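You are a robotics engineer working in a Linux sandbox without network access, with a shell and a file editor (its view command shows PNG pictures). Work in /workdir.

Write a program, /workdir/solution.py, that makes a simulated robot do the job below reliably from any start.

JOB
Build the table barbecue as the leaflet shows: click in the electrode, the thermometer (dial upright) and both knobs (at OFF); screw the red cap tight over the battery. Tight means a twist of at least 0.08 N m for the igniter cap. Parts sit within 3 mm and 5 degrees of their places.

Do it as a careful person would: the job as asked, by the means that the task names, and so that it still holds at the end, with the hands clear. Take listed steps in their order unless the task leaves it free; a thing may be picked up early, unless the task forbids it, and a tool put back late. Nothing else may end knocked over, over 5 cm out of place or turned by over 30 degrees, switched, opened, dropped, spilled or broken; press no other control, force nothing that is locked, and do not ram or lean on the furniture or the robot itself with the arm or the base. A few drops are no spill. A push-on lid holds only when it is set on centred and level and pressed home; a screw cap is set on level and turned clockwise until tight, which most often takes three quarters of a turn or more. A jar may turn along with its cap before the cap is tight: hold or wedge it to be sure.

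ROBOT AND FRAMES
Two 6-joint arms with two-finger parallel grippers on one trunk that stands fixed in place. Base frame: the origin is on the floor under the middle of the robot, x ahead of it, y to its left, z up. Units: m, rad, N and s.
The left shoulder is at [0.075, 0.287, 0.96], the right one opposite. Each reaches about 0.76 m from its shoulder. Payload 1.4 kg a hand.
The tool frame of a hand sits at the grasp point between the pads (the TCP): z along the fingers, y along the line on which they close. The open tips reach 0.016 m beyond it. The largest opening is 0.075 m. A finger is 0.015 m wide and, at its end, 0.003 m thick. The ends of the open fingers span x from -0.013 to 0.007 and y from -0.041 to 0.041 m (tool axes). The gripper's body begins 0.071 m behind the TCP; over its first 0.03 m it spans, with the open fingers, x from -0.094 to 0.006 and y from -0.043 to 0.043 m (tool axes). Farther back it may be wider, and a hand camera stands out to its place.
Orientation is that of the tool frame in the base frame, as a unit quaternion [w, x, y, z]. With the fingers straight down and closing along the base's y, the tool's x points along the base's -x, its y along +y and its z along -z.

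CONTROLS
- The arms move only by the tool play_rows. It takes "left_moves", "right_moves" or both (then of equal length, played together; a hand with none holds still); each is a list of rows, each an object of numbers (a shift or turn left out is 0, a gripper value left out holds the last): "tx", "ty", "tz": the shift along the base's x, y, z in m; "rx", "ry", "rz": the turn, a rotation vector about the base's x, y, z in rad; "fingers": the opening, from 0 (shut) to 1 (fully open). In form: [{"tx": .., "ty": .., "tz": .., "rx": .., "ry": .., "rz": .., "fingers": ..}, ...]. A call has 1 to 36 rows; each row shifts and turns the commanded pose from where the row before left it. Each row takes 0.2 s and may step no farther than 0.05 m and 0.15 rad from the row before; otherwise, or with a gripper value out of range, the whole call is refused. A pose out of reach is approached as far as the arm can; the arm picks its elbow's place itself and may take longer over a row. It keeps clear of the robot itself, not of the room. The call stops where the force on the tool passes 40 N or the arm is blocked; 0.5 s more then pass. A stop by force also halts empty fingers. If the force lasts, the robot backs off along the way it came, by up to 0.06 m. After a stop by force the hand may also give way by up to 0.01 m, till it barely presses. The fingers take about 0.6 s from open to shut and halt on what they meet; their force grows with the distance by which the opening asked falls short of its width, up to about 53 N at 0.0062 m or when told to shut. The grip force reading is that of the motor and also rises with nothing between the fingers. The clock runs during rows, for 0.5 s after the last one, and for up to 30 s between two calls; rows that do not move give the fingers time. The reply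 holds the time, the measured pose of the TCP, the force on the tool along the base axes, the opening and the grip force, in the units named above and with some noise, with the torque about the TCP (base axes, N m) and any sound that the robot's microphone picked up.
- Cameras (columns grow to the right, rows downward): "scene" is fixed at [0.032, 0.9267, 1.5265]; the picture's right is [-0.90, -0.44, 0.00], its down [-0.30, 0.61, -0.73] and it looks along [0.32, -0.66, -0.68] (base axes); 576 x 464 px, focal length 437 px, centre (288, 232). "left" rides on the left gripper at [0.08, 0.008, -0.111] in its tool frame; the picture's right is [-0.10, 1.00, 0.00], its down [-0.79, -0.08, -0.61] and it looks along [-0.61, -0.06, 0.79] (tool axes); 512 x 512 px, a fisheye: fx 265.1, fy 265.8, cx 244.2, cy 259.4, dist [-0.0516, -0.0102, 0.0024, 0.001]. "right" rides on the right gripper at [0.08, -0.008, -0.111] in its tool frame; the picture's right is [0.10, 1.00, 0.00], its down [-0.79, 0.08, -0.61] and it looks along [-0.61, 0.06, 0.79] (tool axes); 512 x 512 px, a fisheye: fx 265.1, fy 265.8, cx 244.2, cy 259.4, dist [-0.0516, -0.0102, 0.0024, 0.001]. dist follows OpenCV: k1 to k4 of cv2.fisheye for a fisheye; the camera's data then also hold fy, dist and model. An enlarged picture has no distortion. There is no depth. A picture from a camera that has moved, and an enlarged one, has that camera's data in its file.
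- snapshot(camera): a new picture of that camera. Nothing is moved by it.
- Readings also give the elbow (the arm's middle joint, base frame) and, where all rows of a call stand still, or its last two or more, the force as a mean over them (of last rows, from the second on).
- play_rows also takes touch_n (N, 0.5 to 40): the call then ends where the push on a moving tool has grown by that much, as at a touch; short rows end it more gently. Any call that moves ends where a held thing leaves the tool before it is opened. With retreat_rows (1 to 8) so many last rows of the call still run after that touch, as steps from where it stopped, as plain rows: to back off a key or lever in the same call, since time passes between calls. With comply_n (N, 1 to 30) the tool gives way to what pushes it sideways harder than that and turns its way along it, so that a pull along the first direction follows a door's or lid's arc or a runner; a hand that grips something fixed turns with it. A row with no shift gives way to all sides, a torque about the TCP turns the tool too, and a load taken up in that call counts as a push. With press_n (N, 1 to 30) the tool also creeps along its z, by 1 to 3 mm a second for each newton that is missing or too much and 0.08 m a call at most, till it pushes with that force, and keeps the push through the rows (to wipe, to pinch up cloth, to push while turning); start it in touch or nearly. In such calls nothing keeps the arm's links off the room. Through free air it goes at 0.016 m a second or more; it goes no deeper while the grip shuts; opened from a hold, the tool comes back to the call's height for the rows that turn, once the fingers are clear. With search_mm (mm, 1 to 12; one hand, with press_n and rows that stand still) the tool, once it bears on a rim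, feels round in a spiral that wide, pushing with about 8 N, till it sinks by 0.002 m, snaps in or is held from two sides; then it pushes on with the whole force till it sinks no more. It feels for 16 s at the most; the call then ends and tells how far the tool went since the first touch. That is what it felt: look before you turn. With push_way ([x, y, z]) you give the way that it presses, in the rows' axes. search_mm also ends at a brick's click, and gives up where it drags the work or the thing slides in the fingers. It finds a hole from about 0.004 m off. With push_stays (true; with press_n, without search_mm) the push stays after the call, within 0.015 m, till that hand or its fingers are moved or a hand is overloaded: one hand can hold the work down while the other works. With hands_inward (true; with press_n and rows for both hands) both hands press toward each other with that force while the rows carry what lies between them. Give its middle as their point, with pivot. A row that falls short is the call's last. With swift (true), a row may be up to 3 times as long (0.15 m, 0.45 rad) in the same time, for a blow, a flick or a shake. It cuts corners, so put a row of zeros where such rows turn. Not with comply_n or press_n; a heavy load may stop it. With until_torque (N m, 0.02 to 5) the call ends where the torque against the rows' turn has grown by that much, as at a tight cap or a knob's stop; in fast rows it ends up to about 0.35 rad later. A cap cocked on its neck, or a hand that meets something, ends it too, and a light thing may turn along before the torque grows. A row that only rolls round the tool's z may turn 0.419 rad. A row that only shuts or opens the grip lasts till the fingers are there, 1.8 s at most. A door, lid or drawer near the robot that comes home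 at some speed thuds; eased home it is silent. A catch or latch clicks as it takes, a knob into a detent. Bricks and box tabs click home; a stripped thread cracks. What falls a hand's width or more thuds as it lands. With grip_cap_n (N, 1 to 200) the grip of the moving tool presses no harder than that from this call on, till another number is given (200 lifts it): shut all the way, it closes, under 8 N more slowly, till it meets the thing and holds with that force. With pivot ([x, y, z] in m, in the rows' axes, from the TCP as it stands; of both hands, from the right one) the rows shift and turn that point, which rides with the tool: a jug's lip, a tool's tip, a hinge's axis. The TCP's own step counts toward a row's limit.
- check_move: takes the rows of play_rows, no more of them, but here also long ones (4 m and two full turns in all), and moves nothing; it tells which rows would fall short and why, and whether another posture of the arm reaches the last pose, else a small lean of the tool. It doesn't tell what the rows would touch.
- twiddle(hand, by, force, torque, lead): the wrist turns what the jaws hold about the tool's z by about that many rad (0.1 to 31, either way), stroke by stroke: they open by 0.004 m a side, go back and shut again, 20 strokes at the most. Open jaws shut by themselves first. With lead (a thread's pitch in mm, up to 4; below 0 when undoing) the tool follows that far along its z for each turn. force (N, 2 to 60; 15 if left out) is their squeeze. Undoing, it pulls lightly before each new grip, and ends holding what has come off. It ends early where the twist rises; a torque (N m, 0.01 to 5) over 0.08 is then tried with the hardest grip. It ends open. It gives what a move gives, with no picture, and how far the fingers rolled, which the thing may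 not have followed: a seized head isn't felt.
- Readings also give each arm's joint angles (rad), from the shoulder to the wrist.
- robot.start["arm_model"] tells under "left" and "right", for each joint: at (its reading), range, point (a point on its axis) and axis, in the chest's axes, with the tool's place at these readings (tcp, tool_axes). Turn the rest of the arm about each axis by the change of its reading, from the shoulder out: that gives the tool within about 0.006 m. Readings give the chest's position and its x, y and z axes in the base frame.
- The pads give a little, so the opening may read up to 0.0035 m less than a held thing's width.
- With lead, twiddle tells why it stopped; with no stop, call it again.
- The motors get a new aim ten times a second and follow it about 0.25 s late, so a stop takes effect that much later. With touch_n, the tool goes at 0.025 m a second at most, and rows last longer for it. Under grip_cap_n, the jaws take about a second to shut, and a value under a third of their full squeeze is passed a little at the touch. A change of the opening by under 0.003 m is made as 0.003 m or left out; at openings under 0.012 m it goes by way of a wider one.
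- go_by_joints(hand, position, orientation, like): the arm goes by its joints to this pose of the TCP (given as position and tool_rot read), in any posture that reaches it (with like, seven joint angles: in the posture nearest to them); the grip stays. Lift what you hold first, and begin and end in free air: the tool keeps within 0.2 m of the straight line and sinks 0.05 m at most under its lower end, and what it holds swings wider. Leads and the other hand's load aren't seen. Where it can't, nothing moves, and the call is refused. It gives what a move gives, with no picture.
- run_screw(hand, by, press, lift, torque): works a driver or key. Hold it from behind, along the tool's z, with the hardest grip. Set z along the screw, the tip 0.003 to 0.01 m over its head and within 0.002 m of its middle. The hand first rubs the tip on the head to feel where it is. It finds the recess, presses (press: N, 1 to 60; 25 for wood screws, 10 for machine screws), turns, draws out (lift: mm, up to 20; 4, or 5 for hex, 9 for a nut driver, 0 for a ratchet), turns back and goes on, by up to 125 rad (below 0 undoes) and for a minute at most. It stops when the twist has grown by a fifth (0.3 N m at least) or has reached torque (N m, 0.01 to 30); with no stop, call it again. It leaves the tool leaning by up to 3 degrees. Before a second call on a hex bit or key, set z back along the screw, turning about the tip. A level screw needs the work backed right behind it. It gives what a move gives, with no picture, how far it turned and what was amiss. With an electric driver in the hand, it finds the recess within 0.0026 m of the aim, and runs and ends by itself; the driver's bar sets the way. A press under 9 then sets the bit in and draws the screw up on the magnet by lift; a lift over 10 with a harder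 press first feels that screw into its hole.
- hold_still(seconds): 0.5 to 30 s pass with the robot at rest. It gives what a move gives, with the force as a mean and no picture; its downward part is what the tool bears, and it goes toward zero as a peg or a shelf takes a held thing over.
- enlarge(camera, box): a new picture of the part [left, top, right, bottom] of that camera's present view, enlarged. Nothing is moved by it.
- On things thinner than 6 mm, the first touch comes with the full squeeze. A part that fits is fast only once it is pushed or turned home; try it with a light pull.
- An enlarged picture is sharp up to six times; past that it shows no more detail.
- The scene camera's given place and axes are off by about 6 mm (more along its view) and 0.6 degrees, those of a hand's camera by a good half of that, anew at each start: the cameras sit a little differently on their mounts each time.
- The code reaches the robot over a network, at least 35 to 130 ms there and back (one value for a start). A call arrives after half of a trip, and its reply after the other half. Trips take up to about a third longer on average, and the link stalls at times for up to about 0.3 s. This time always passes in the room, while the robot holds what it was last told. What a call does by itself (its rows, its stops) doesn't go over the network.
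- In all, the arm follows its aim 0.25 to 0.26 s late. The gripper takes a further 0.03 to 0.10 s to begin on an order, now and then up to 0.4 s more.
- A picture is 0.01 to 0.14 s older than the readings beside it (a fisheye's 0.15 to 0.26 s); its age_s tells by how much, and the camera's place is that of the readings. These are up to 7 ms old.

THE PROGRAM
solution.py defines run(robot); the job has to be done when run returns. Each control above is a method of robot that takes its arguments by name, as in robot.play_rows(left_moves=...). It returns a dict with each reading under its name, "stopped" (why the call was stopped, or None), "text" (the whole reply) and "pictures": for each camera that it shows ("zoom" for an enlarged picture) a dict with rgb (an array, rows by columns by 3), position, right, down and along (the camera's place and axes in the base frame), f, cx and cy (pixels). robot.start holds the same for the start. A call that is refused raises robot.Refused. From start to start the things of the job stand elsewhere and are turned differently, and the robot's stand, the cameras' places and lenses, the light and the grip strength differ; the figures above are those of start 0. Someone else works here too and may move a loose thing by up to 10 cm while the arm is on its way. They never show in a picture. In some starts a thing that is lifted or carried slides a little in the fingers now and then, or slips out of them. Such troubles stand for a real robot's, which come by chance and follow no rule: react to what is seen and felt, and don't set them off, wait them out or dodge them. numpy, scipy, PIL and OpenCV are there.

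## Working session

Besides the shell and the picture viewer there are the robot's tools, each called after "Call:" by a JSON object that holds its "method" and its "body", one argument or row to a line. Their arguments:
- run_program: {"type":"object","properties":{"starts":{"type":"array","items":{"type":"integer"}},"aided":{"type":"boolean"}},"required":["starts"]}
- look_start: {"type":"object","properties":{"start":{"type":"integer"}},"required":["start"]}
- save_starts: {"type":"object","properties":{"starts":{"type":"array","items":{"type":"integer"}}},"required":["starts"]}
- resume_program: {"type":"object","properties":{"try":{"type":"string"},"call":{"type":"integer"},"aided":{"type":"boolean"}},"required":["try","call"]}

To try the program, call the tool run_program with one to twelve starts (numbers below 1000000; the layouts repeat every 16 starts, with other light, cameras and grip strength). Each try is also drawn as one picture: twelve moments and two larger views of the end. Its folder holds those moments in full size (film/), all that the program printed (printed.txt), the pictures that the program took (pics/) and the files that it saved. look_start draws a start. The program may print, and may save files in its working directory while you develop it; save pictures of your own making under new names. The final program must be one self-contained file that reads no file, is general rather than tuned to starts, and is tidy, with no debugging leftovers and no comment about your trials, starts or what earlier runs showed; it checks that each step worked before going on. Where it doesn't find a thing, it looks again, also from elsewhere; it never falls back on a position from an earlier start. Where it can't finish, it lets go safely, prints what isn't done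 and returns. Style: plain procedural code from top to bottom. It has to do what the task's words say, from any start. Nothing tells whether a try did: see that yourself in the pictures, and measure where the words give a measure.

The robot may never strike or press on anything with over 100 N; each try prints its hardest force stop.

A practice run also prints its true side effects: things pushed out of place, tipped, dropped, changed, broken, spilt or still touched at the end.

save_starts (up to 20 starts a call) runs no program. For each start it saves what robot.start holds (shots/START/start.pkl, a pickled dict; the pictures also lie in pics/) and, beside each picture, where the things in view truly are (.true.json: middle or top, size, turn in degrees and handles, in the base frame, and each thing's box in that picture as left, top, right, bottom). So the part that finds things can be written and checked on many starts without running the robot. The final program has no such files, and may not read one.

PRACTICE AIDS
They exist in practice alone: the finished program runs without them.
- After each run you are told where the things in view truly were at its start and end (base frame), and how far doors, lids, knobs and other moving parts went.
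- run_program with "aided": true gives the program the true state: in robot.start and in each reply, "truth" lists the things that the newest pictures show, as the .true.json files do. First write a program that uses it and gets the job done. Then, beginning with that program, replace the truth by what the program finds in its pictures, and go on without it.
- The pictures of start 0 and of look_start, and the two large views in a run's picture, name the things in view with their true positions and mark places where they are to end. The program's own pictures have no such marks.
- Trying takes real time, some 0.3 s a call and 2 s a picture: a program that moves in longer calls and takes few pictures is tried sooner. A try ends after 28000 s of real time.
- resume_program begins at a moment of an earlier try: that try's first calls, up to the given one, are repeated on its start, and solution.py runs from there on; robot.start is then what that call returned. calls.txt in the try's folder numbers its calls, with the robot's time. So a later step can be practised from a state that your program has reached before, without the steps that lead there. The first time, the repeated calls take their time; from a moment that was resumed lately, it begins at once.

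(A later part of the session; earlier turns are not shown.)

```bash
cd /workdir && cat src/g_motion.py src/h_sight.py
```

```text
# ---------------------------------------------------------------- moving an arm

RIG = {"heard": "", "surveyed": False}
SLAB = shell([block(0, 0, 2000, 2000, -500, 0, "table")], 9000)
TRUNK = shell([block(30, 0, 135, 440, 760, 858, "hand"), block(-55, 0, 45, 45, 840, 1600, "hand")]
              + [lathe([(66, 840), (66, 1000)], "hand", 60, y, sides=12) for y in (-300, 300)], 9000)
CUPBOARD = shell([block(-107, -841, 160, 350, 453, 1200, "green"), block(-192, -841, 35, 330, 437, 453, "white"),
                  block(-287, -841, 20, 60, 480, 650, "steel")], 9000)
UNKNOWN_ROOM = shell([block(830, -600, 500, 450, 1150, 2000, "table"), block(1000, 0, 550, 2000, 0, 2000, "table")], 9000)
TABLETOP = np.array([(x, y, 0) for x in (-0.497, 0.06) for y in (-0.5, 0.48)])
UNSEEN = 0.11
PARKED = {"left": pose(pointing(0.8), (0.22, 0.48, 0.97)), "right": pose(pointing(-0.8), (0.23, -0.49, 0.89))}


class Trouble(Exception):
    """A step did not go as planned."""


def call(control, **arguments):
    reply = getattr(RIG["robot"], control)(**arguments)
    note_readings(reply)
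    RIG["heard"] += " " + (reply.get("heard") or "")
    return reply


def row_of(step):
    return dict(zip(("tx", "ty", "tz", "rx", "ry", "rz"), np.asarray(step, float).tolist()))


def play(hand, rows, **options):
    """Plays rows, in as many calls as it takes, and tells why they were stopped, if they were."""
    for first in range(0, len(rows), 36):
        stopped = call("play_rows", **{hand + "_moves": rows[first:first + 36]}, **options)["stopped"]
        if stopped:
            ARMS[hand]["heading"] = np.zeros(6)
            return stopped
    return None


def set_fingers(hand, gap, squeeze=200, wait=1):
    play(hand, [{"fingers": float(np.clip(gap / WIDEST, 0, 1))}] + [{}] * wait, grip_cap_n=squeeze)


def drive(hand, path, pace=1.0, wait=1, gap=None, **options):
    """Goes through these true joint angles; each joint is led by as much as its friction holds it back."""
    arm, commands = ARMS[hand], []
    heading, before = arm["heading"], arm["heading"]
    for k, q in enumerate(path):
        if k:
            ahead = path[min(k + 3, len(path) - 1)] - path[k - 1]
            heading = np.where(abs(ahead) > 0.3 * FRICTION, np.sign(ahead), heading)
        commands.append(forward(hand, q - joint_errors(hand, q)[0] + (heading - before) * arm["friction"]))
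    arm["heading"] = heading
    rows, last = [], commands[0]
    for T, following in zip(commands[1:], commands[2:] + [None]):
        if following is None or row_share(step_to(last, following)) > pace:
            step = step_to(last, T)
            count = 1 + int(row_share(step) / pace)
            rows += [row_of(step / count)] * count
            last = T
    if gap is not None:
        rows[0] = dict(rows[0], fingers=min(gap / WIDEST, 1.0))
    return play(hand, rows + [{}] * wait, **options)


def row_share(step):
    return max(norm(step[:3]) / 0.045, norm(step[3:]) / 0.14)


def straight(hand, aim):
    """The joint angles along a straight line of the tool."""
    start = where(hand)
    step = step_to(start, aim)
    path = joints_for(hand, np.array([nudge(start, step * t) for t in np.linspace(0, 1, 2 + int(4 * row_share(step)))]))
    if np.isnan(path).any():
        raise Trouble("out of reach")
    return path


def glide(hand, aim, pace=0.5, **options):
    return drive(hand, straight(hand, aim), pace, **options)


def offset_to(hand, aim, points):
    """The shift that takes the middle of these points of the tool to where the aim puts it."""
    return (carry(aim, points) - carry(where(hand), points)).mean(0)


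def shove(hand, points, move, wrist=(0, 0, 0)):
    """A short move of these points of the tool by the three big joints, while the wrist's joints turn as given.

    What a joint falls short by when it turns back teaches its friction."""
    arm, q = ARMS[hand], true_joints(hand)
    J = joint_motion(hand, q, carry(where(hand), points).mean(0))[:3]
    step = np.r_[np.linalg.solve(J[:, :3], move - J[:, 3:] @ wrist), wrist]
    heading, before, force = arm["heading"], arm["encoders"] + arm["lag"], arm["force"]
    drive(hand, [q, q + step], 0.4, 2)
    if norm(arm["force"] - force) < 6:
        short = (step - arm["encoders"] - arm["lag"] + before) * arm["heading"] * (arm["heading"] * heading < 0)
        arm["friction"] = np.clip(arm["friction"] + 0.2 * short, 0.2 * FRICTION, 3 * FRICTION)


def wrist_turns(hand, aim, lean, twist):
    """What the wrist's joints have to turn by, leaving out what is within this lean, or this twist about the vertical."""
    q = true_joints(hand)
    step = straight(hand, aim)[-1] - q
    left = np.r_[0, 0, 0, np.where(abs(step[3:5]) < lean * np.array([1, 0.6]), step[3:5], 0), 0]
    about_vertical = joint_motion(hand, q, aim[:3, 3])[5]
    if abs(about_vertical[5]) > 0.4:
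        step[5] += about_vertical @ left / about_vertical[5]
    return (step - left)[3:] * (1, 1, abs(step[5]) > twist)


def home_in(hand, aim, points, tolerance, lean=2 * DEG, twist=1.5 * DEG, tries=6):
    """Small corrections until the tool is at the aim; tells whether it was there already. Height counts less."""
    for turn in range(tries):
        move, wrist = offset_to(hand, aim, points), wrist_turns(hand, aim, lean, twist)
        if norm(move * (1, 1, 0.35)) < tolerance and not wrist.any():
            return turn == 0
        shove(hand, points, move * np.interp(norm(move), (MM, 4 * MM), (0.7, 0.95)), 0.9 * wrist)
    return False


def lower(hand, aim, points, stride=0.0025):
    """Goes down in short strides that also take out the drift, till it is at the aim or comes to rest on something."""
    arm, stalls, behind, spent = ARMS[hand], 0, 0.0, np.zeros(2)
    free = arm["force"][2] + 3
    while stalls < 2 and arm["force"][2] < free + 4:
        move = offset_to(hand, aim, points)
        if move[2] > -0.7 * MM:
            return
        down = min(stride, 0.5 * MM - move[2])
        aside = (np.clip(spent + 0.6 * move[:2], -3 * MM, 3 * MM) - spent) * (stalls == 0)
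        spent += aside
        level = raised(aim, -move[2] - down)
        wrist = wrist_turns(hand, level, 3 * DEG, 2 * DEG)
        bend = (straight(hand, level)[-1] - true_joints(hand))[3]
        if not wrist[0] and bend * arm["heading"][3] > 0:
            wrist[0] = np.clip(bend, -4.5 * down, 4.5 * down)
        shove(hand, points, np.r_[aside, -down], wrist)
        sunk = offset_to(hand, aim, points)[2] - move[2]
        stalls = stalls + 1 if sunk < 0.4 * down else 0
        behind = max(behind + down - sunk, 0) * (sunk < 0.8 * down)
        if not behind:
            free = arm["force"][2]
    if behind > 2 * MM:
        shove(hand, points, (behind - 2 * MM) * UP)


def room_bodies():
    """The wall that the leaflet's stand is backed against, and the cupboard that hangs on it."""
    if not things("stand"):
        return [(UNKNOWN_ROOM, np.eye(4))]
    return [(SLAB, where("stand") @ pose(rot_y(-np.pi / 2), (0.055, 0, 0))), (CUPBOARD, where("stand"))]


def within_table(points):
    """How far these points lie inside the edge of the table."""
    local = carry(inverse(where("stand")), points)[..., :2]
    return np.minimum(local - TABLETOP[0, :2], TABLETOP[-1, :2] - local).min(-1)


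def obstacles(*apart):
    """All that stands in the room, but for these things and what the hands carry."""
    bodies = [(kind_of(name)["shell"], where(name)) for name in things() if name not in apart and not holder_of(name)]
    return bodies + room_bodies() + [(TRUNK, np.eye(4))] + [(SLAB, raised(where("table"), UNSEEN))] * (not RIG["surveyed"])


def hand_body(hand):
    return hand_at(ARMS[hand]["gap"])["shell"], where(hand)


def arm_dots(hand, postures):
    """Dots on the hand, on what it carries and round the wrist and the forearm, for each posture."""
    dots = hand_at(ARMS[hand]["gap"])["shell"]["dots"][::2]
    load = load_of(hand)
    if load:
        held = kind_of(load)["shell"]["dots"]
        dots = np.vstack([dots, carry(NODES[load]["T"], held[::1 + len(held) // 300])])
    ball = unit(np.array(list(itertools.product((-1, 0, 1), repeat=3)), float))[::2]
    result = []
    for q in postures:
        points, axes, T = arm_chain(hand, q)
        motor = points[4] - np.outer((0.03, 0.055), axes[4]) * SIDE[hand]
        result.append(np.vstack([carry(T, dots), forearm_points(hand, q), (motor[:, None] + 0.033 * ball).reshape(-1, 3)]))
    return np.array(result)


def route(hand, goal, margin):
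    """Joint angles along a free way to this posture: direct, or else from two random trees that grow together."""
    start = true_joints(hand)
    bodies = obstacles() + [(SLAB, where("table")), hand_body(other(hand))]
    reach = np.array([0.5, 0.5, 0.4, 0.25, 0.2, 0.15])
    ends = [(q, clearance(arm_dots(hand, [q]), bodies)[0]) for q in (start, goal)]

    def between(a, b):
        return np.linspace(a, b, 2 + int(norm((b - a) * reach) / 0.01))

    def free(postures):
        needed = np.min([min(room * 0.75, room - MM) + 0.15 * norm((postures - q) * reach) for q, room in ends], 0)
        return (clearance(arm_dots(hand, postures), bodies, margin + MM) >= np.minimum(needed, margin)).all()

    def open_way(a, b):
        postures = between(a, b)[1:]
        return all(free(postures[k::4]) for k in (2, 0, 1, 3) if k < len(postures))

    def over(q, height):
        """A posture with the tool at least this high, drawn in towards the shoulder if it has to be."""
        T = forward(hand, q)
        inward = unit((arm_base(hand) - T[:3, 3]) * (1, 1, 0))
        ups = joints_for(hand, np.array([shift(*inward * d) @ raised(T, max(height - T[2, 3], 0)) for d in np.arange(8) / 100]))
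        return ups[np.argmax(np.minimum(arm_room(hand, ups), 0.06))]

    plain = [[start, goal]] + [[start, over(start, h), over(goal, h), goal] for h in table_height() + np.arange(0.08, 0.3, 0.04)]
    way = next((way for way in plain if arm_room(hand, np.array(way[1:])).min() > 0
                and all(open_way(a, b) for a, b in zip(way, way[1:]))), None)
    pick = np.random.default_rng(0)
    trees = [[[start]], [[goal]]]
    for turn in range(500):
        if way:
            break
        own, far = trees[turn % 2], trees[1 - turn % 2]
        towards = start + pick.random() * (goal - start) + pick.standard_normal(6) * 0.5 - (0, 0.3, 0, 0, 0, 0)
        branch = min(own, key=lambda chain: norm((chain[-1] - towards) * reach))
        step = towards - branch[-1]
        q = branch[-1] + step * min(1, pick.choice((0.02, 0.06, 0.15)) / norm(step * reach))
        if arm_room(hand, q) > 0.04 and open_way(branch[-1], q):
            own.append(branch + [q])
            facing = min(far, key=lambda chain: norm((chain[-1] - q) * reach))
            if open_way(q, facing[-1]):
                way = (own[-1] + facing[::-1])[::-1 if turn % 2 else 1]
    if not way:
        if margin < 0.01:
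            raise Trouble("no free way")
        return route(hand, goal, margin * 0.6)
    legs, k = [], 0
    while k < len(way) - 1:
        last = next(j for j in range(len(way) - 1, k, -1) if j == k + 1 or open_way(way[k], way[j]))
        legs.append(between(way[k], way[last]))
        k = last
    return legs


def arm_room(hand, q):
    return joint_room(q - ARMS[hand]["errors"][ZEROS])


def travel(hand, aim, alone=True, gap=None):
    """Takes the tool to a pose in free air; the other arm first gets out of the way."""
    if alone and norm(where(other(hand))[:3, 3] - PARKED[other(hand)][:3, 3]) > 0.04:
        travel(other(hand), PARKED[other(hand)], False)
    goal = joints_for(hand, aim)
    if arm_room(hand, goal) < 0:
        raise Trouble("out of reach")
    for leg in route(hand, goal, 0.02):
        if drive(hand, leg, 0.6 if load_of(hand) else 0.9, 1, gap):
            raise Trouble("the arm met something on its way")
    if row_share(step_to(where(hand), aim)) > 0.6:
        raise Trouble("the arm fell short")


# ---------------------------------------------------------------- looking at things that are known

GAZE = np.array([-0.17, 0, 0.985])
PLATE_MESH = solid([block(30, 0, 125, 430, 780, 840, "hand")])
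LINK_MESH = solid([block(0, 0, 36, 36, -30, 290, "hand")])


def picture(hand, around=None):
    """A new picture of a hand's camera, enlarged about these points if any are given."""
    camera = hand + " camera"
    pixels = project(ARMS[hand]["lens"], carry(inverse(where(camera)), around if around is not None else np.zeros((1, 3))))
    middle, half = (pixels.max(0) + pixels.min(0)) / 2, max(np.ptp(pixels, axis=0).max() / 2 + 10, 45)
    if around is None or half > 150:
        lens = RIG["robot"].snapshot(camera=hand)["pictures"][hand]
    else:
        box = np.r_[np.clip(middle - half, 0, 472), np.clip(middle + half, 40, 512)]
        lens = RIG["robot"].enlarge(camera=hand, box=[int(v) for v in box])["pictures"]["zoom"] | {"box": box}
    return dict(lens, hand=hand, q=ARMS[hand]["q"], gap=ARMS[hand]["gap"])


def in_the_way(*apart):
    """The meshes that may hide something, with their poses."""
    meshes = [(kind_of(name)["mesh"], where(name)) for name in things() if name not in apart] + [(PLATE_MESH, np.eye(4))]
    for hand in HANDS:
        q = true_joints(hand)
        joints, swing = arm_chain(hand, q)[0], rot_z(SIDE[hand] * q[0])
        meshes += [(hand_at(ARMS[hand]["gap"])["mesh"], where(hand)), (LINK_MESH, pose(swing @ rot_y(q[1]), joints[1])),
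                   (LINK_MESH, pose(swing @ rot_y(q[1] + q[2]), joints[2]) @ shift(-0.06, 0, 0))]
    return meshes


def mesh_error(name, camera):
    """A mesh that is a little too large or too small is seen at a wrong distance."""
    return np.c_[doubt(0.15, 0.15, 0.15, 0.15), np.r_[0.012 * (middle_of(name) - where(camera)[:3, 3]), 0, 0, 0]]


def sight(name, lens, T, spread, tries, enough=0.58):
    """Fits a thing to a picture, from this pose and then from others about it, without changing the belief."""
    C, facts, others = where(lens["hand"] + " camera"), kind_of(name), in_the_way(name)

    def better(result):
        return result if result["score"] > best["score"] + 0.005 and result["count"] > 0.6 * first["count"] else best

    best = first = fit(lens, C, facts["mesh"], T, spread, others)
    if tries == 1 or first["count"] < 40:
        return best
    for step in np.random.default_rng(0).standard_normal((tries - 1, 6)) @ spread.T:
        if best["score"] < enough:
            best = better(fit(lens, C, facts["mesh"], nudge(T, step), spread * 0.7, others))
    for _ in range(3):
        before = best
        for echo in facts["echoes"]:
            best = better(fit(lens, C, facts["mesh"], best["T"] @ echo, spread * 0.3, others, 2))
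        if best is before:
            break
    return best


def observe(name, lens, boldness=1.0, tries=5, least=0.45):
    """Corrects the belief by a thing in a picture; None if too little of it is in view, else whether it was there.

    Only a clearly better fit shows that the thing has wandered; then what was known of its pose is given up."""
    camera, node = lens["hand"] + " camera", NODES[name]
    known, error = spread_against(name, camera), mesh_error(name, camera)
    cov = known @ known.T + error @ error.T
    result, wandered = sight(name, lens, where(name), root_of(cov), 1), False
    if result["count"] < 40:
        return None
    if result["score"] < 0.66 or tries > 9:
        wander = both(where(node["parent"])[:3, :3]) @ node["wander"] * boldness
        wide = sight(name, lens, where(name), root_of(cov + wander @ wander.T), tries, 0.58 if tries < 10 else 1)
        step = step_to(where(name), wide["T"])
        far = step @ wide["info"] @ np.linalg.solve(np.eye(6) + cov @ wide["info"], step) > 20
        if wide["score"] > result["score"] + (0.06 if far else 0.01) and wide["count"] > 0.6 * result["count"]:
            result, wandered = wide, far
    if result["score"] < least:
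        return False
    if wandered:
        loosen(name, node["wander"] * boldness)
    take_fit(name, camera, result, error)
    return True


def share_in_view(name, lens):
    """How much of a thing is in the picture and not behind something else."""
    back, dots = inverse(where(lens["hand"] + " camera")), kind_of(name)["shell"]["dots"]
    X = carry(back @ where(name), dots[::1 + len(dots) // 60])
    depth = first_hits(unit(X), [(mesh, back @ T) for mesh, T in in_the_way(name)])[0]
    return np.mean(in_picture(lens, project(lens, X)) & (X[:, 2] > 0) & (depth > norm(X) - 5 * MM))


def take_bearings(lens):
    """Corrects the belief by the firebox; where that is not seen in its place, the arm's calibration is doubted."""
    hand, camera = lens["hand"], lens["hand"] + " camera"
    if not things("firebox") or share_in_view("firebox", lens) < 0.15:
        return None
    if calibrated(hand):
        seen = observe("firebox", lens)
        if seen is not False or share_in_view("firebox", lens) < 0.35:
            return seen
    kept, places = BELIEF["cov"].copy(), ARMS[hand]["places"][ZEROS]
    BELIEF["cov"][places, places] += (0.3 * ZERO_ERROR) ** 2
    loosen(camera, doubt(1, 1, 0.2, 0.2))
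    if observe("firebox", lens, tries=16, least=0.5):
        return True
    BELIEF["cov"] = kept
    return False


def calibrated(hand):
    return bool(norm(spread_against("table", hand + " camera")[3:5]).max() < DEG)


def corners_of(name):
    body = kind_of(name)["shell"]
    return carry(where(name), np.stack(np.meshgrid(*zip(body["low"], body["high"])), -1).reshape(-1, 3))


def find_own_fingers(hand, lens):
    camera = hand + " camera"
    result = fit(lens, where(camera), solid(finger_pieces(ARMS[hand]["gap"])), where(hand),
                 spread_against(hand, camera), [(solid(WRIST_PIECES[:2]), where(hand))], 5)
    if result["score"] > 0.45:
        take_fit(hand, camera, result, doubt(0.3, 0.3, 0.3, 0.3))
    return result["score"]


def view_of(hand, point, turn=0.0, distances=(0.3, 0.26, 0.22, 0.34)):
    """A free pose of the tool from which its camera sees this point, as nearly from above as may be."""
    bodies = obstacles() + [(SLAB, raised(where("table"), 0.11))]
    heading = np.arctan2(*(point - arm_base(hand))[1::-1]) + turn
    for pitch, distance in itertools.product(np.arange(0, 1, 0.1), distances):
        R = pointing(heading, pitch)
        T = pose(R, point - R @ (ARMS[hand]["mount"][:3, 3] + distance * GAZE))
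        q = joints_for(hand, T)
        if arm_room(hand, q) > 0.12 and clearance(arm_dots(hand, [q]), bodies, 0.04)[0] > 0.03:
            return T
    raise Trouble("no view of it")
```

```bash
cd /workdir && cat src/i_find.py src/j_plan.py
```

```text
# ---------------------------------------------------------------- finding things by their colours

# how each paint differs from the table in lightness, two tints and busyness: the mean, then the spread
LOOKS = {"table": (0, 0, 0, -4.2, 0.22, 0.025, 0.035, 0.8), "green": (-0.4, -0.38, 0, -3.7, 0.35, 0.12, 0.08, 1),
         "grey": (-0.35, -0.03, 0.1, -3.5, 0.35, 0.03, 0.04, 0.9), "steel": (0.05, 0.04, -0.05, -2.6, 0.38, 0.08, 0.16, 0.8),
         "brass": (-0.6, 0.45, -1.4, -2.6, 0.3, 0.15, 0.45, 0.8), "black": (-0.7, -0.03, 0.08, -2.3, 0.3, 0.08, 0.07, 0.8),
         "iron": (-0.55, 0, 0.03, -2.2, 0.3, 0.03, 0.035, 0.55), "shade": (-0.7, 0, 0.03, -2.2, 0.35, 0.03, 0.04, 0.6),
         "white": (0.25, 0.04, -0.04, -2.3, 0.2, 0.035, 0.06, 0.6),
         "red": (-0.4, 1.4, -0.75, -3, 0.35, 0.45, 0.3, 0.9), "blue": (-0.6, -0.3, 0.65, -2.2, 0.35, 0.22, 0.4, 0.6),
         "brown": (-0.55, 0.2, -0.38, -3.1, 0.25, 0.08, 0.13, 0.9), "wood": (-0.3, 0.34, -0.42, -3.4, 0.25, 0.08, 0.1, 0.8),
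         "beech": (-0.25, 0.42, -0.8, -3.6, 0.35, 0.1, 0.18, 0.9), "hand": (-0.8, 0.03, 0, -4, 0.3, 0.04, 0.07, 0.7),
         "lime": (-0.3, -0.7, -0.25, -2.1, 0.35, 0.3, 0.2, 0.6), "paper": (0.2, 0.02, -0.05, -3, 0.3, 0.06, 0.08, 1)}
STOCK = {"firebox": 1, "hood": 1, "grate": 2, "tent": 3, "rack": 1, "burner": 2, "cup": 1, "thermometer": 1, "knob": 2,
         "cap": 1, "battery": 1, "electrode": 1}
MERITS = {"stand": 0.42, "firebox": 0.7, "hood": 0.75, "rack": 0.6, "cup": 0.55, "thermometer": 0.6}
VIEWS = [("left", -0.26, 0, 0), ("left", -0.24, -0.03, -0.9), ("left", -0.38, -0.12, -0.4), ("left", -0.38, 0.28, 0),
         ("left", -0.19, 0.3, 0), ("right", -0.26, -0.05, 0.3), ("right", -0.38, -0.22, 0), ("right", -0.19, -0.27, 0),
         ("right", -0.38, -0.4, 0), ("right", -0.14, -0.4, 0)]
MARKS = {"knob": (MM * np.array([(0, y, 23.7) for y in range(3, 13)]), ["white"] * 10),
         "thermometer": (MM * np.array([rot_z(a) @ (r, 0, 36) for r, a in [(r, -2.4) for r in range(4, 14)]
                                        + [(15, a) for a in np.linspace(0.85, 1.43, 10)]]), ["red"] * 10 + ["lime"] * 10)}
CELL = 0.003
OVERHEAD = ((0.01, 0.01, 1), (0.7, 0, 1), (-0.7, 0, 1), (0, 0.7, 1), (0, -0.7, 1))
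ON_TABLE = doubt(4, 1, 0.2, 3)


def note_table_tone(lens, points):
    """Judges the tones of the bare table from these points of it, some of which may lie under things not yet found."""
    camera = lens["hand"] + " camera"
    pixels = project(lens, carry(inverse(where(camera)), points))
    pixels = pixels[sample(in_the_open(lens).astype(np.uint8), pixels[None])[0] * in_picture(lens, pixels) > 0]
    if len(pixels) > 150:
        found = sample(picture_tones(lens), pixels[None, ::1 + len(pixels) // 500])[0]
        odds = likelihoods(found[None] - found[:, None], ("table", "grey", "green"))
        plain = found[norm(found[:, 1:] - found[np.log(odds.sum(0) + 10).sum(1).argmax(), 1:]) < 0.04]
        NODES[camera]["tone"] = np.r_[np.percentile(plain[:, 0], 65), np.median(plain[:, 1:], 0)]


def likelihoods(marks, paints):
    looks = np.array([LOOKS[name] for name in paints], np.float32).reshape(-1, 2, 4)[..., :marks.shape[-1]]
    return np.array([(1 + np.square((marks - mean) / spread).sum(-1) / 6) ** -5 / spread.prod() for mean, spread in looks])


def paint_odds(lens):
    """For each paint, how much each pixel speaks for it (up to 1) or against it (down to -1)."""
    if "odds" not in lens:
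        marks = picture_tones(lens) - NODES[lens["hand"] + " camera"]["tone"].astype(np.float32)
        if "box" not in lens:
            slope = np.hypot(*np.gradient(marks[..., 0]))
            marks = np.dstack([marks, np.log(cv2.GaussianBlur(slope, (0, 0), 1.5) + 0.004)])
        likely = likelihoods(marks, PAINTS)
        lens["odds"] = np.clip(np.log(likely / (likely.mean(0) + 0.3 * likely[0])) / 2 + 0.3, -1, 1)
        lens["odds"][PAINT_NUMBER["steel"]] *= 0.4
    return lens["odds"]


def in_the_open(lens, *apart):
    """Marks the pixels that no known thing covers."""
    height, width = lens["rgb"].shape[:2]
    covered = np.zeros((height, width), np.uint8)
    for mesh, T in in_the_way(*apart):
        corners = carry(inverse(where(lens["hand"] + " camera")) @ T, mesh["points"])[mesh["faces"]]
        rims = np.concatenate([np.linspace(corners[:, k], corners[:, (k + 1) % 4], 5, False, axis=1) for k in range(4)], 1)
        for rim in project(lens, rims[(corners[..., 2] > 0.005).all(1)]):
            cv2.fillPoly(covered, [np.clip(rim, -3000, 3000).astype(np.int32)], 1)
    pixels = np.stack(np.meshgrid(np.arange(width), np.arange(height)), -1)
    return in_picture(lens, pixels) & (cv2.dilate(covered, np.ones((7, 7), np.uint8)) == 0)


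def poses_on_table(kind_name):
    facts = KINDS[kind_name]
    return list(facts["rests"]) + [np.eye(4)] * (kind_name == "thermometer")


@functools.cache
def surface_dots(kind_name, rest, eyes):
    """Dots with their paints on what shows of a thing from these places; dots with their directions on its edges."""
    mesh, T = KINDS[kind_name]["mesh"], poses_on_table(kind_name)[rest]
    points = carry(T, mesh["points"])
    pick, dots, paints = np.random.default_rng(0), [], []
    for eye in np.array(eyes):
        directions = unit(pick.uniform(points.min(0), points.max(0), (600 // len(eyes), 3)) - eye)
        depth, paint, _, body = first_hits(directions, [(mesh, shift(*-eye) @ T)])
        dots.append((eye + directions * depth[:, None])[body == 0])
        paints.append(paint[body == 0])
    dots, paints = np.vstack(dots), np.concatenate(paints)
    count = int(np.clip(np.ptp(points, axis=0).max() * 1000, 40, 120))
    some = pick.permutation(len(dots))[:count]
    above = pose(rot_x(np.pi), eyes[0])
    edges = edge_points(dict(f=2000, cx=9000, cy=9000, rgb=np.empty((18000, 18000, 0))), mesh, inverse(above) @ T, [], 2)
    few = slice(0, None, 1 + len(edges["P"]) // count)
    return dots[some], paints[some], carry(above, edges["P"][few]), -np.arctan2(*edges["across"][few].T[::-1])


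def likely_poses(kind_name, lens, area, yaws, most):
    """For the places within the span of these points that look most like a kind of thing, its likeliest poses."""
    facts, C = KINDS[kind_name], where(lens["hand"] + " camera")
    size = norm(np.ptp(facts["mesh"]["points"], axis=0))
    cell = max(CELL, size / 70)
    rim = int(norm(facts["mesh"]["points"][:, :2]).max() / cell + 0.02 / cell)
    xs, ys = (np.arange(area[:, k].min() - rim * cell, area[:, k].max() + rim * cell, cell) for k in (0, 1))
    plane = np.stack(np.meshgrid(xs, ys, [table_height()], indexing="ij"), -1)[:, :, 0]
    bare = in_the_open(lens, "stand" if kind_name in ("firebox", "hood") else None)
    if kind_name == "stand":
        bare &= cv2.blur(paint_odds(lens)[PAINT_NUMBER["green"]], (21, 21)) < 0.3
    down, right = np.gradient(picture_tones(lens), axis=(0, 1))
    slopes = cv2.GaussianBlur(np.dstack([(right * right).sum(2), (right * down).sum(2), (down * down).sum(2)]), (0, 0),
                              0.5 * cell * lens["f"] / norm(C[:3, 3] - area.mean(0)))

    @functools.cache
    def level_view(level):
        """Where a level of the space over the table is in the picture, whether it shows, and how its edges run."""
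        pixels = project(lens, carry(inverse(C), plane + 2 * cell * level * UP))
        shows = sample(bare.astype(np.float32), pixels) * (within_table(plane) > -0.01 if things("stand") else 1)
        x, y = map(unit, np.gradient(pixels, axis=(0, 1)))
        M = sample(slopes, pixels)[..., [[0, 1], [1, 2]]]
        xx, xy, yy = (np.einsum("...i,...ij,...j", a, M, b) for a, b in ((x, x), (x, y), (y, y)))
        return pixels, shows.astype(np.float32), (shows * (xx - yy + 2j * xy) / (xx + yy + 0.0004)).astype(np.complex64)

    @functools.cache
    def layer(level, paint):
        return sample(paint_odds(lens)[paint], level_view(level)[0]) * level_view(level)[1]

    def mean_over(dots, yaw, values):
        cells = np.rint(dots @ rot_z(yaw).T / (cell, cell, 2 * cell)).astype(int) + (rim, rim, 0)
        return sum(values(n, k, np.s_[i:i + len(xs) - 2 * rim, j:j + len(ys) - 2 * rim])
                   for n, (i, j, k) in enumerate(cells.tolist())) / len(dots)

    eyes = (tuple(C[:3, 3] - area.mean(0)),) if kind_name == "stand" else OVERHEAD
    poses, maps = [], []
    for rest, T in enumerate(poses_on_table(kind_name)):
        dots, paints, edges, across = surface_dots(kind_name, rest, eyes)
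        repeats = (ROUND if kind_name == "knob" else facts["turns"]) if abs(T[2, 2]) > 0.9 else 1
        for yaw in yaws[:len(yaws) // repeats]:
            twice = np.exp(-2j * (across + yaw)).astype(np.complex64)
            colour = mean_over(dots, yaw, lambda n, k, part: layer(k, paints[n])[part])
            lines = mean_over(edges, yaw, lambda n, k, part: level_view(k)[2][part] * twice[n]).real
            shown = mean_over(dots[::4], yaw, lambda n, k, part: level_view(k)[1][part])
            poses.append(spin(yaw) @ T)
            maps.append((colour + lines) / (1 + np.maximum(shown, 0.5) * 3) * 2)
    maps, plane, found = np.array(maps), plane[rim:-rim, rim:-rim], []
    maps[:, cKDTree(area).query(plane)[0] > 0.015] = -1
    for _ in range(most):
        top = maps.max()
        near = norm(plane - plane[np.unravel_index(maps.argmax(), maps.shape)[1:]]) < max(0.025, size / 3)
        local, group = maps[:, near], []
        while len(group) < 5 and local.max() > max(0.4 * top, 0.15):
            k, place = np.unravel_index(local.argmax(), local.shape)
            group.append(shift(*plane[near][place]) @ poses[k])
            local[[norm(step_to(poses[k], T)[3:]) < 0.6 for T in poses]] = -1
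        found += [group] * bool(group)
        maps[:, near] = -1
    return found


def colour_match(name, lens, T):
    """How well a thing at this pose suits the picture's colours, how bare the table is about it, and what share shows."""
    back, mesh = inverse(where(lens["hand"] + " camera")), kind_of(name)["mesh"]
    outline = project(lens, carry(back @ T, mesh["points"]))
    margin = 0.009 * lens["f"] / norm((back @ T)[:3, 3])
    pixels = np.stack(np.meshgrid(*np.linspace(outline.min(0) - margin, outline.max(0) + margin, 60).T), -1).reshape(-1, 2)
    directions = rays(lens, pixels)
    depth, paint, _, body = first_hits(directions, [(mesh, back @ T)])
    shows = in_picture(lens, pixels)
    shows &= first_hits(directions, [(m, back @ S) for m, S in in_the_way(name)])[0] > depth - 2 * MM
    own = shows & (body == 0)
    if own.sum() < 20:
        return -1.0, -1.0, 0.0
    away = cKDTree(pixels[body == 0]).query(pixels)[0]
    ring = shows & (away > 0.4 * margin) & (away < margin)
    column, row = pixels[shows].astype(int).T
    odds = np.zeros(len(pixels))
    odds[shows] = paint_odds(lens)[paint[shows], row, column]
    return (np.average(odds[own], weights=np.bincount(paint[own])[paint[own]] ** -0.6), odds[ring].sum() / (ring.sum() + 10),
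            own.sum() / (body == 0).sum())


def turned_to_marks(name, lens, T):
    """The pose of a round thing when it is turned about its axis to where its marks are seen."""
    dots, paints = MARKS[NODES[name]["kind"]]
    poses = np.array([T @ spin(a) for a in np.arange(0, 360, 3) * DEG])
    pixels = project(lens, carry(inverse(where(lens["hand"] + " camera")) @ poses, dots))
    odds = [sample(cv2.GaussianBlur(paint_odds(lens)[PAINT_NUMBER[paint]], (0, 0), 1.5), pixels[:, np.equal(paints, paint)])
            for paint in set(paints)]
    return poses[np.hstack(odds).mean(1).argmax()]


def weigh_pose(name, kind_name, lens, guess, T):
    """Enters a thing at a guessed pose on the table, on trial, and fits it to the picture from T; the merit tells how
    much it looks like it."""
    camera = lens["hand"] + " camera"
    leaning = 3.0 if kind_name == "thermometer" else 0.05
    set_node(name, "table", inverse(where("table")) @ guess, doubt(40, 0.3 + leaning / 4, leaning, 30), kind=kind_name,
             wander=ON_TABLE if kind_name not in ("firebox", "stand") else doubt(1.5, 0, 0, 0.7), seat=None)
    slant = np.diag([0, 0, 1, 1, 1, 0]) @ lever(T[:3, 3] - where("table")[:3, 3]) @ spread_against("table", camera)
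    size = norm(np.ptp(kind_of(name)["mesh"]["points"], axis=0))
    spread = np.c_[slant, doubt(2 + 12 * size, 0.5 + leaning / 4, leaning, 4), mesh_error(name, camera)]
    spread = root_of(spread @ spread.T)
    result = sight(name, lens, T, spread, 12 if norm(slant[3]) > DEG else 3, 0.62)
    if kind_name in MARKS and "box" in lens:
        T = turned_to_marks(name, lens, result["T"])
        NODES[name]["T"] = NODES[name]["T"] @ inverse(result["T"]) @ T
        result = sight(name, lens, T, 0.5 * spread + np.outer(np.r_[0, 0, 0, T[:3, 2]], np.r_[0, 0, 0, T[:3, 2]]) * 2 * DEG, 1)
    colour, bare, shown = colour_match(name, lens, result["T"])
    merit = (result["score"] + 0.4 * colour + 0.3 * min(bare, 0)) * (shown > (0.55 if size > 0.25 else 0.8))
    return dict(result, colour=colour, bare=bare, shown=shown, guess=guess, entered=NODES[name]["T"], merit=merit)


def forget(name):
    NODES[name].pop("kind", None)
    NODES[name]["parent"] = "table"


def find_one(name, kind_name, lens, places):
    """Enters a thing at the first of these places where it bears a closer look."""
    camera = lens["hand"] + " camera"
    for guesses in places:
        results = sorted((weigh_pose(name, kind_name, lens, T, T) for T in guesses), key=lambda result: -result["merit"])
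        best = results[0]
        REPORT(name, lens, best)
        if best["merit"] > 0.48 and kind_name not in ("stand", "firebox", "hood"):
            view = picture(lens["hand"], carry(best["T"], kind_of(name)["mesh"]["points"]))
            best = max((weigh_pose(name, kind_name, view, result["guess"], result["T"]) for result in results
                        if result["merit"] > best["merit"] - 0.3), key=lambda result: result["merit"])
            REPORT(name, view, best)
        if best["merit"] > MERITS.get(kind_name, 0.65) and best["score"] > 0.48:
            NODES[name]["T"] = best["entered"]
            take_fit(name, camera, best, mesh_error(name, camera))
            return True
        forget(name)
    return False


def find_in(lens, kind_name, area, yaws=np.arange(0, 360, 10) * DEG):
    """Enters the things of one kind that are missing and show in this picture."""
    for name in names_of(kind_name):
        if name not in things() and not find_one(name, kind_name, lens, likely_poses(kind_name, lens, area, yaws, 3)):
            return


def names_of(kind_name):
    count = STOCK.get(kind_name, 1)
    return [kind_name] if count == 1 else [f"{kind_name} {k + 1}" for k in range(count)]


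def missing():
    return [name for kind_name in STOCK for name in names_of(kind_name) if name not in things()]


def table_points():
    grid = np.stack(np.meshgrid(*np.linspace(TABLETOP[0, :2], TABLETOP[-1, :2], 80).T, [0]), -1).reshape(-1, 3)
    return carry(where("stand"), grid)


def find_stand():
    """The leaflet's stand marks the table's place, and with it the wall's and the cupboard's."""
    ahead = np.stack(np.meshgrid(np.linspace(0.25, 1, 75), np.linspace(-0.3, 0.7, 50), [table_height()]), -1).reshape(-1, 3)
    for hand in HANDS[::-1]:
        travel(hand, PARKED[hand], False)
        lens = dict(RIG["robot"].snapshot(camera="scene")["pictures"]["scene"], hand="scene")
        set_node("scene camera", None, camera_pose(lens), doubt(7, 7, 0.6, 0.6))
        note_table_tone(lens, ahead[ahead[:, 0] < 0.6])
        if "tone" in NODES["scene camera"]:
            find_in(lens, "stand", ahead[ahead[:, 0] > 0.45], np.arange(-15, 16, 5) * DEG)
        if things("stand"):
            return loosen("stand", doubt(12, 0, 0, 0.5))
    raise Trouble("the table is not to be seen")


def look_about(hand):
    """Takes a wide picture and checks what is known against it; a loose thing that is not in its place is forgotten."""
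    lens, camera = picture(hand), hand + " camera"
    take_bearings(lens)
    for name in things(*STOCK, "stand") * calibrated(hand):
        offset = carry(inverse(where(camera)), middle_of(name))
        if name == "stand":
            observe(name, lens, least=0.55)
        elif NODES[name]["parent"] == "table" and name != "firebox" and norm(offset) < 0.36 and unit(offset)[2] > 0.68:
            if share_in_view(name, lens) > 0.6 and observe(name, lens, tries=3) is False and not look_closely(name, hand):
                forget(name)
    return lens


def scan(hand):
    """Looks about and searches the middle of the picture for what is missing."""
    lens, camera = look_about(hand), hand + " camera"
    if not RIG["surveyed"]:
        find_own_fingers(hand, lens)
    note_table_tone(lens, table_points())
    for kind_name in STOCK:
        points = table_points()
        points = points[unit(points - where(camera)[:3, 3]) @ where(hand)[:3, :3] @ GAZE > 0.72]
        if len(points) and "tone" in NODES[camera] and (kind_name == "firebox" or calibrated(hand)):
            find_in(lens, kind_name, points)


def survey(rounds):
    """Looks over the table from a set of places, turned anew in each round, till nothing is missing."""
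    for extra in rounds:
        for hand, x, y, turn in VIEWS:
            if extra and not set(missing()) - {"rack"}:
                return
            try:
                travel(hand, view_of(hand, carry(where("stand"), np.array([x - extra / 20, y, 0.03])), turn + extra))
            except Trouble:
                continue
            scan(hand)


# ---------------------------------------------------------------- choosing hands and grips

NEVER = 1e3
REGRIP = 2.0


def alike(facts, T):
    """The poses in which a thing has the same shape as in T; a round thing on its side keeps its y axis level."""
    if facts["turns"] == ROUND and abs(T[2, 2]) < 0.9:
        level = np.arctan2(T[2, 1], T[2, 0])
        return np.array([T @ spin(level), T @ spin(level + np.pi)])
    return np.array([T @ spin(2 * np.pi * k / facts["turns"]) for k in range(facts["turns"])])


def lift_at(T):
    """How far a thing at this pose is raised straight up before it travels."""
    x, y, z = carry(inverse(where("firebox")), T[:3, 3])
    return max(0.13 - z, 0.035 * (z > 0.12), 0.02) if abs(x) < 0.13 and abs(y) < 0.085 else 0.03


def reach_costs(tools, lift):
    """For each hand, what it costs to hold its tool at each of these poses and lifted from it."""
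    costs = []
    for hand in HANDS:
        low, high = joints_for(hand, tools), joints_for(hand, raised(tools, lift))
        room = np.minimum(arm_room(hand, low), arm_room(hand, high))
        cost = np.where(room > 0.05, (np.maximum(0.25 - room, 0) / 0.14) ** 2, NEVER)
        fine = cost < NEVER
        if fine.any():
            dots = forearm_points(hand, high[fine])
            cost[fine] += crowding(clearance(dots, room_bodies(), 0.05) - 0.012, 0.03)
            cost[fine] += 3 * (clearance(dots[:, :3] + 0.1 * UP, room_bodies()) < 0.005)
        costs.append(cost)
    return np.array(costs)


def crowding(room, plenty):
    return np.where(room > 0.6 * MM, 3 * (np.maximum(plenty - room, 0) / plenty) ** 2, NEVER)


def hand_crowding(tools, gap, bodies):
    """What it costs to have the hand at these poses, or a little over them, among these bodies."""
    dots = hand_at(gap)["shell"]["dots"]
    steps = np.array([tools, raised(tools, 0.012)])
    tips = dots[:, 2] > -0.03
    return (crowding(clearance(carry(steps, dots[tips]), bodies, 4 * MM).min(0), 4 * MM)
            + crowding(clearance(carry(steps, dots[~tips]), bodies, 10 * MM).min(0) - MM, 9 * MM))


def hold_costs(ways, widths, poses, bodies=None):
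    """What it costs each hand to hold a thing in each way at each pose; without bodies, only the table is minded."""
    tools = poses[None] @ ways[:, None]
    costs = np.zeros((2,) + tools.shape[:2])
    for width in np.unique(widths):
        same = widths == width
        hull = hand_at(width + 7 * MM)["hull"]
        heights = tools[same][..., 2, :3] @ hull.T + tools[same][..., 2, 3:] - table_height()
        costs[:, same] = np.where(heights.min(-1) > 0.5 * MM,
                                  crowding(heights[..., hull[:, 2] < -0.03].min(-1) - MM, 9 * MM), NEVER)
        worth = same[:, None] & (costs[0] < NEVER)
        costs[:, worth] += reach_costs(tools[worth], lift_at(poses[0]))
        worth &= costs.min(0) < NEVER
        if bodies is not None and worth.any():
            costs[:, worth] += hand_crowding(tools[worth], width + 7 * MM, bodies)
    return costs


def spare_spots(name):
    """Free poses where a thing can be set down for a new grip, as (host, pose in it, price)."""
    facts = kind_of(name)
    grid = np.array([(x, y, 0) for x in np.arange(0.24, 0.56, 0.025) for y in np.arange(-0.22, 0.6, 0.025)])
    grid = grid[within_table(grid) > 0.01]
    favourite = (0.4, 0.5, 0) if name == "hood" else (0.36, 0, 0)
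    bodies, spots, dots = obstacles(name), [], facts["shell"]["dots"][::3]
    for rest in facts["rests"]:
        if rest[2, 2] < -0.9:
            continue
        for yaw in np.arange(0, 360 / facts["turns"] if rest[2, 2] > 0.9 else 360, 15) * DEG:
            poses = np.array([shift(*point) @ spin(yaw) @ rest for point in grid])
            points = carry(where("table") @ poses, dots)
            inside = within_table(points).min(1)
            room = np.minimum(clearance(points, bodies, 0.04), inside + 0.025)
            price = 2 * (1 - room / 0.04) ** 2 + (norm(grid - favourite) / 0.25) ** 2 + NEVER * (room < 0.01)
            for _ in range(6):
                best = price.argmin()
                if price[best] < NEVER:
                    spots.append(("table", poses[best], price[best]))
                price = np.where(norm(grid - grid[best]) < 0.045, NEVER, price)
    if name == "electrode":
        spots += [("firebox", shift(x * MM, -0.13, 0.095), 0.0) for x in (-108, -45, 45, 108)]
    return spots


def plan_move(name, host, seats):
    """Chooses the hand, the way to hold the thing and where to take it: to a seat, or to a spot for a new grip."""
    facts, held, bodies = kind_of(name), holder_of(name), obstacles(name)
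    ways, points, widths, own = facts["tools"], facts["points"], facts["widths"], facts["costs"]
    if held:
        node = NODES[name]
        ways, points = np.vstack([ways, inverse(node["T"])[None]]), np.vstack([points, node["point"]])
        widths, own = np.r_[widths, node["width"]], np.r_[own, NEVER]
        starts, first = where(name)[None], np.full((2, len(ways), 1), NEVER)
        first[HANDS.index(held), -1] = 0
    else:
        starts = alike(facts, where(name))
        first = hold_costs(ways, widths, starts, bodies) + own[:, None]
    goals = np.vstack([alike(facts, seat) for seat in seats])
    last = hold_costs(ways, widths, where(host) @ goals, bodies)
    if name == "cap":
        last[:, tilt_of(ways) < np.pi - 4 * DEG] = NEVER
    stops = [dict(host=host, poses=goals, costs=last, price=0.0, exact=True)]

    def best_way():
        """The cheapest chain of grips: its cost, its first hand and way, and its stops."""
        at = np.array([stop["costs"].min(2).ravel() for stop in stops])
        onward = np.r_[0, np.full(len(stops) - 1, NEVER)]
        for _ in range(2 * (len(stops) > 1)):
            leaving = at + np.tile(own, 2) + (at + onward[:, None]).min(0)
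            onward[1:] = leaving.min(1)[1:] + [stop["price"] + REGRIP for stop in stops[1:]]
        total = at + onward[:, None] + first.min(2).ravel()
        stop, grip = np.unravel_index(total.argmin(), total.shape)
        chain = [stop]
        while chain[-1] and len(chain) < 3:
            chain.append((at + onward[:, None])[:, leaving[chain[-1]].argmin()].argmin())
        return total.min(), divmod(grip, len(ways)), [stops[k] for k in chain]

    cost, (side, way), chain = best_way()
    if cost > REGRIP + 1 and first.min() < NEVER and last.min() < NEVER:
        for spot_host, T, price in spare_spots(name):
            poses = alike(facts, T)
            stops.append(dict(host=spot_host, poses=poses, costs=hold_costs(ways, widths, where(spot_host) @ poses),
                              price=price, exact=False))
        for _ in range(80):
            cost, (side, way), chain = best_way()
            if cost >= NEVER or all(stop["exact"] for stop in chain):
                break
            for stop in chain:
                if not stop["exact"]:
                    stop.update(exact=True, costs=hold_costs(ways, widths, where(stop["host"]) @ stop["poses"], bodies))
    turn = inverse(where(name)) @ starts[first[side, way].argmin()]
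    return dict(hand=HANDS[side], tool=turn @ ways[way], point=carry(turn, points[way]), width=widths[way], cost=cost,
                host=chain[0]["host"], pose=chain[0]["poses"][chain[0]["costs"][side, way].argmin()] @ inverse(turn),
                seated=chain[0] is stops[0])
```

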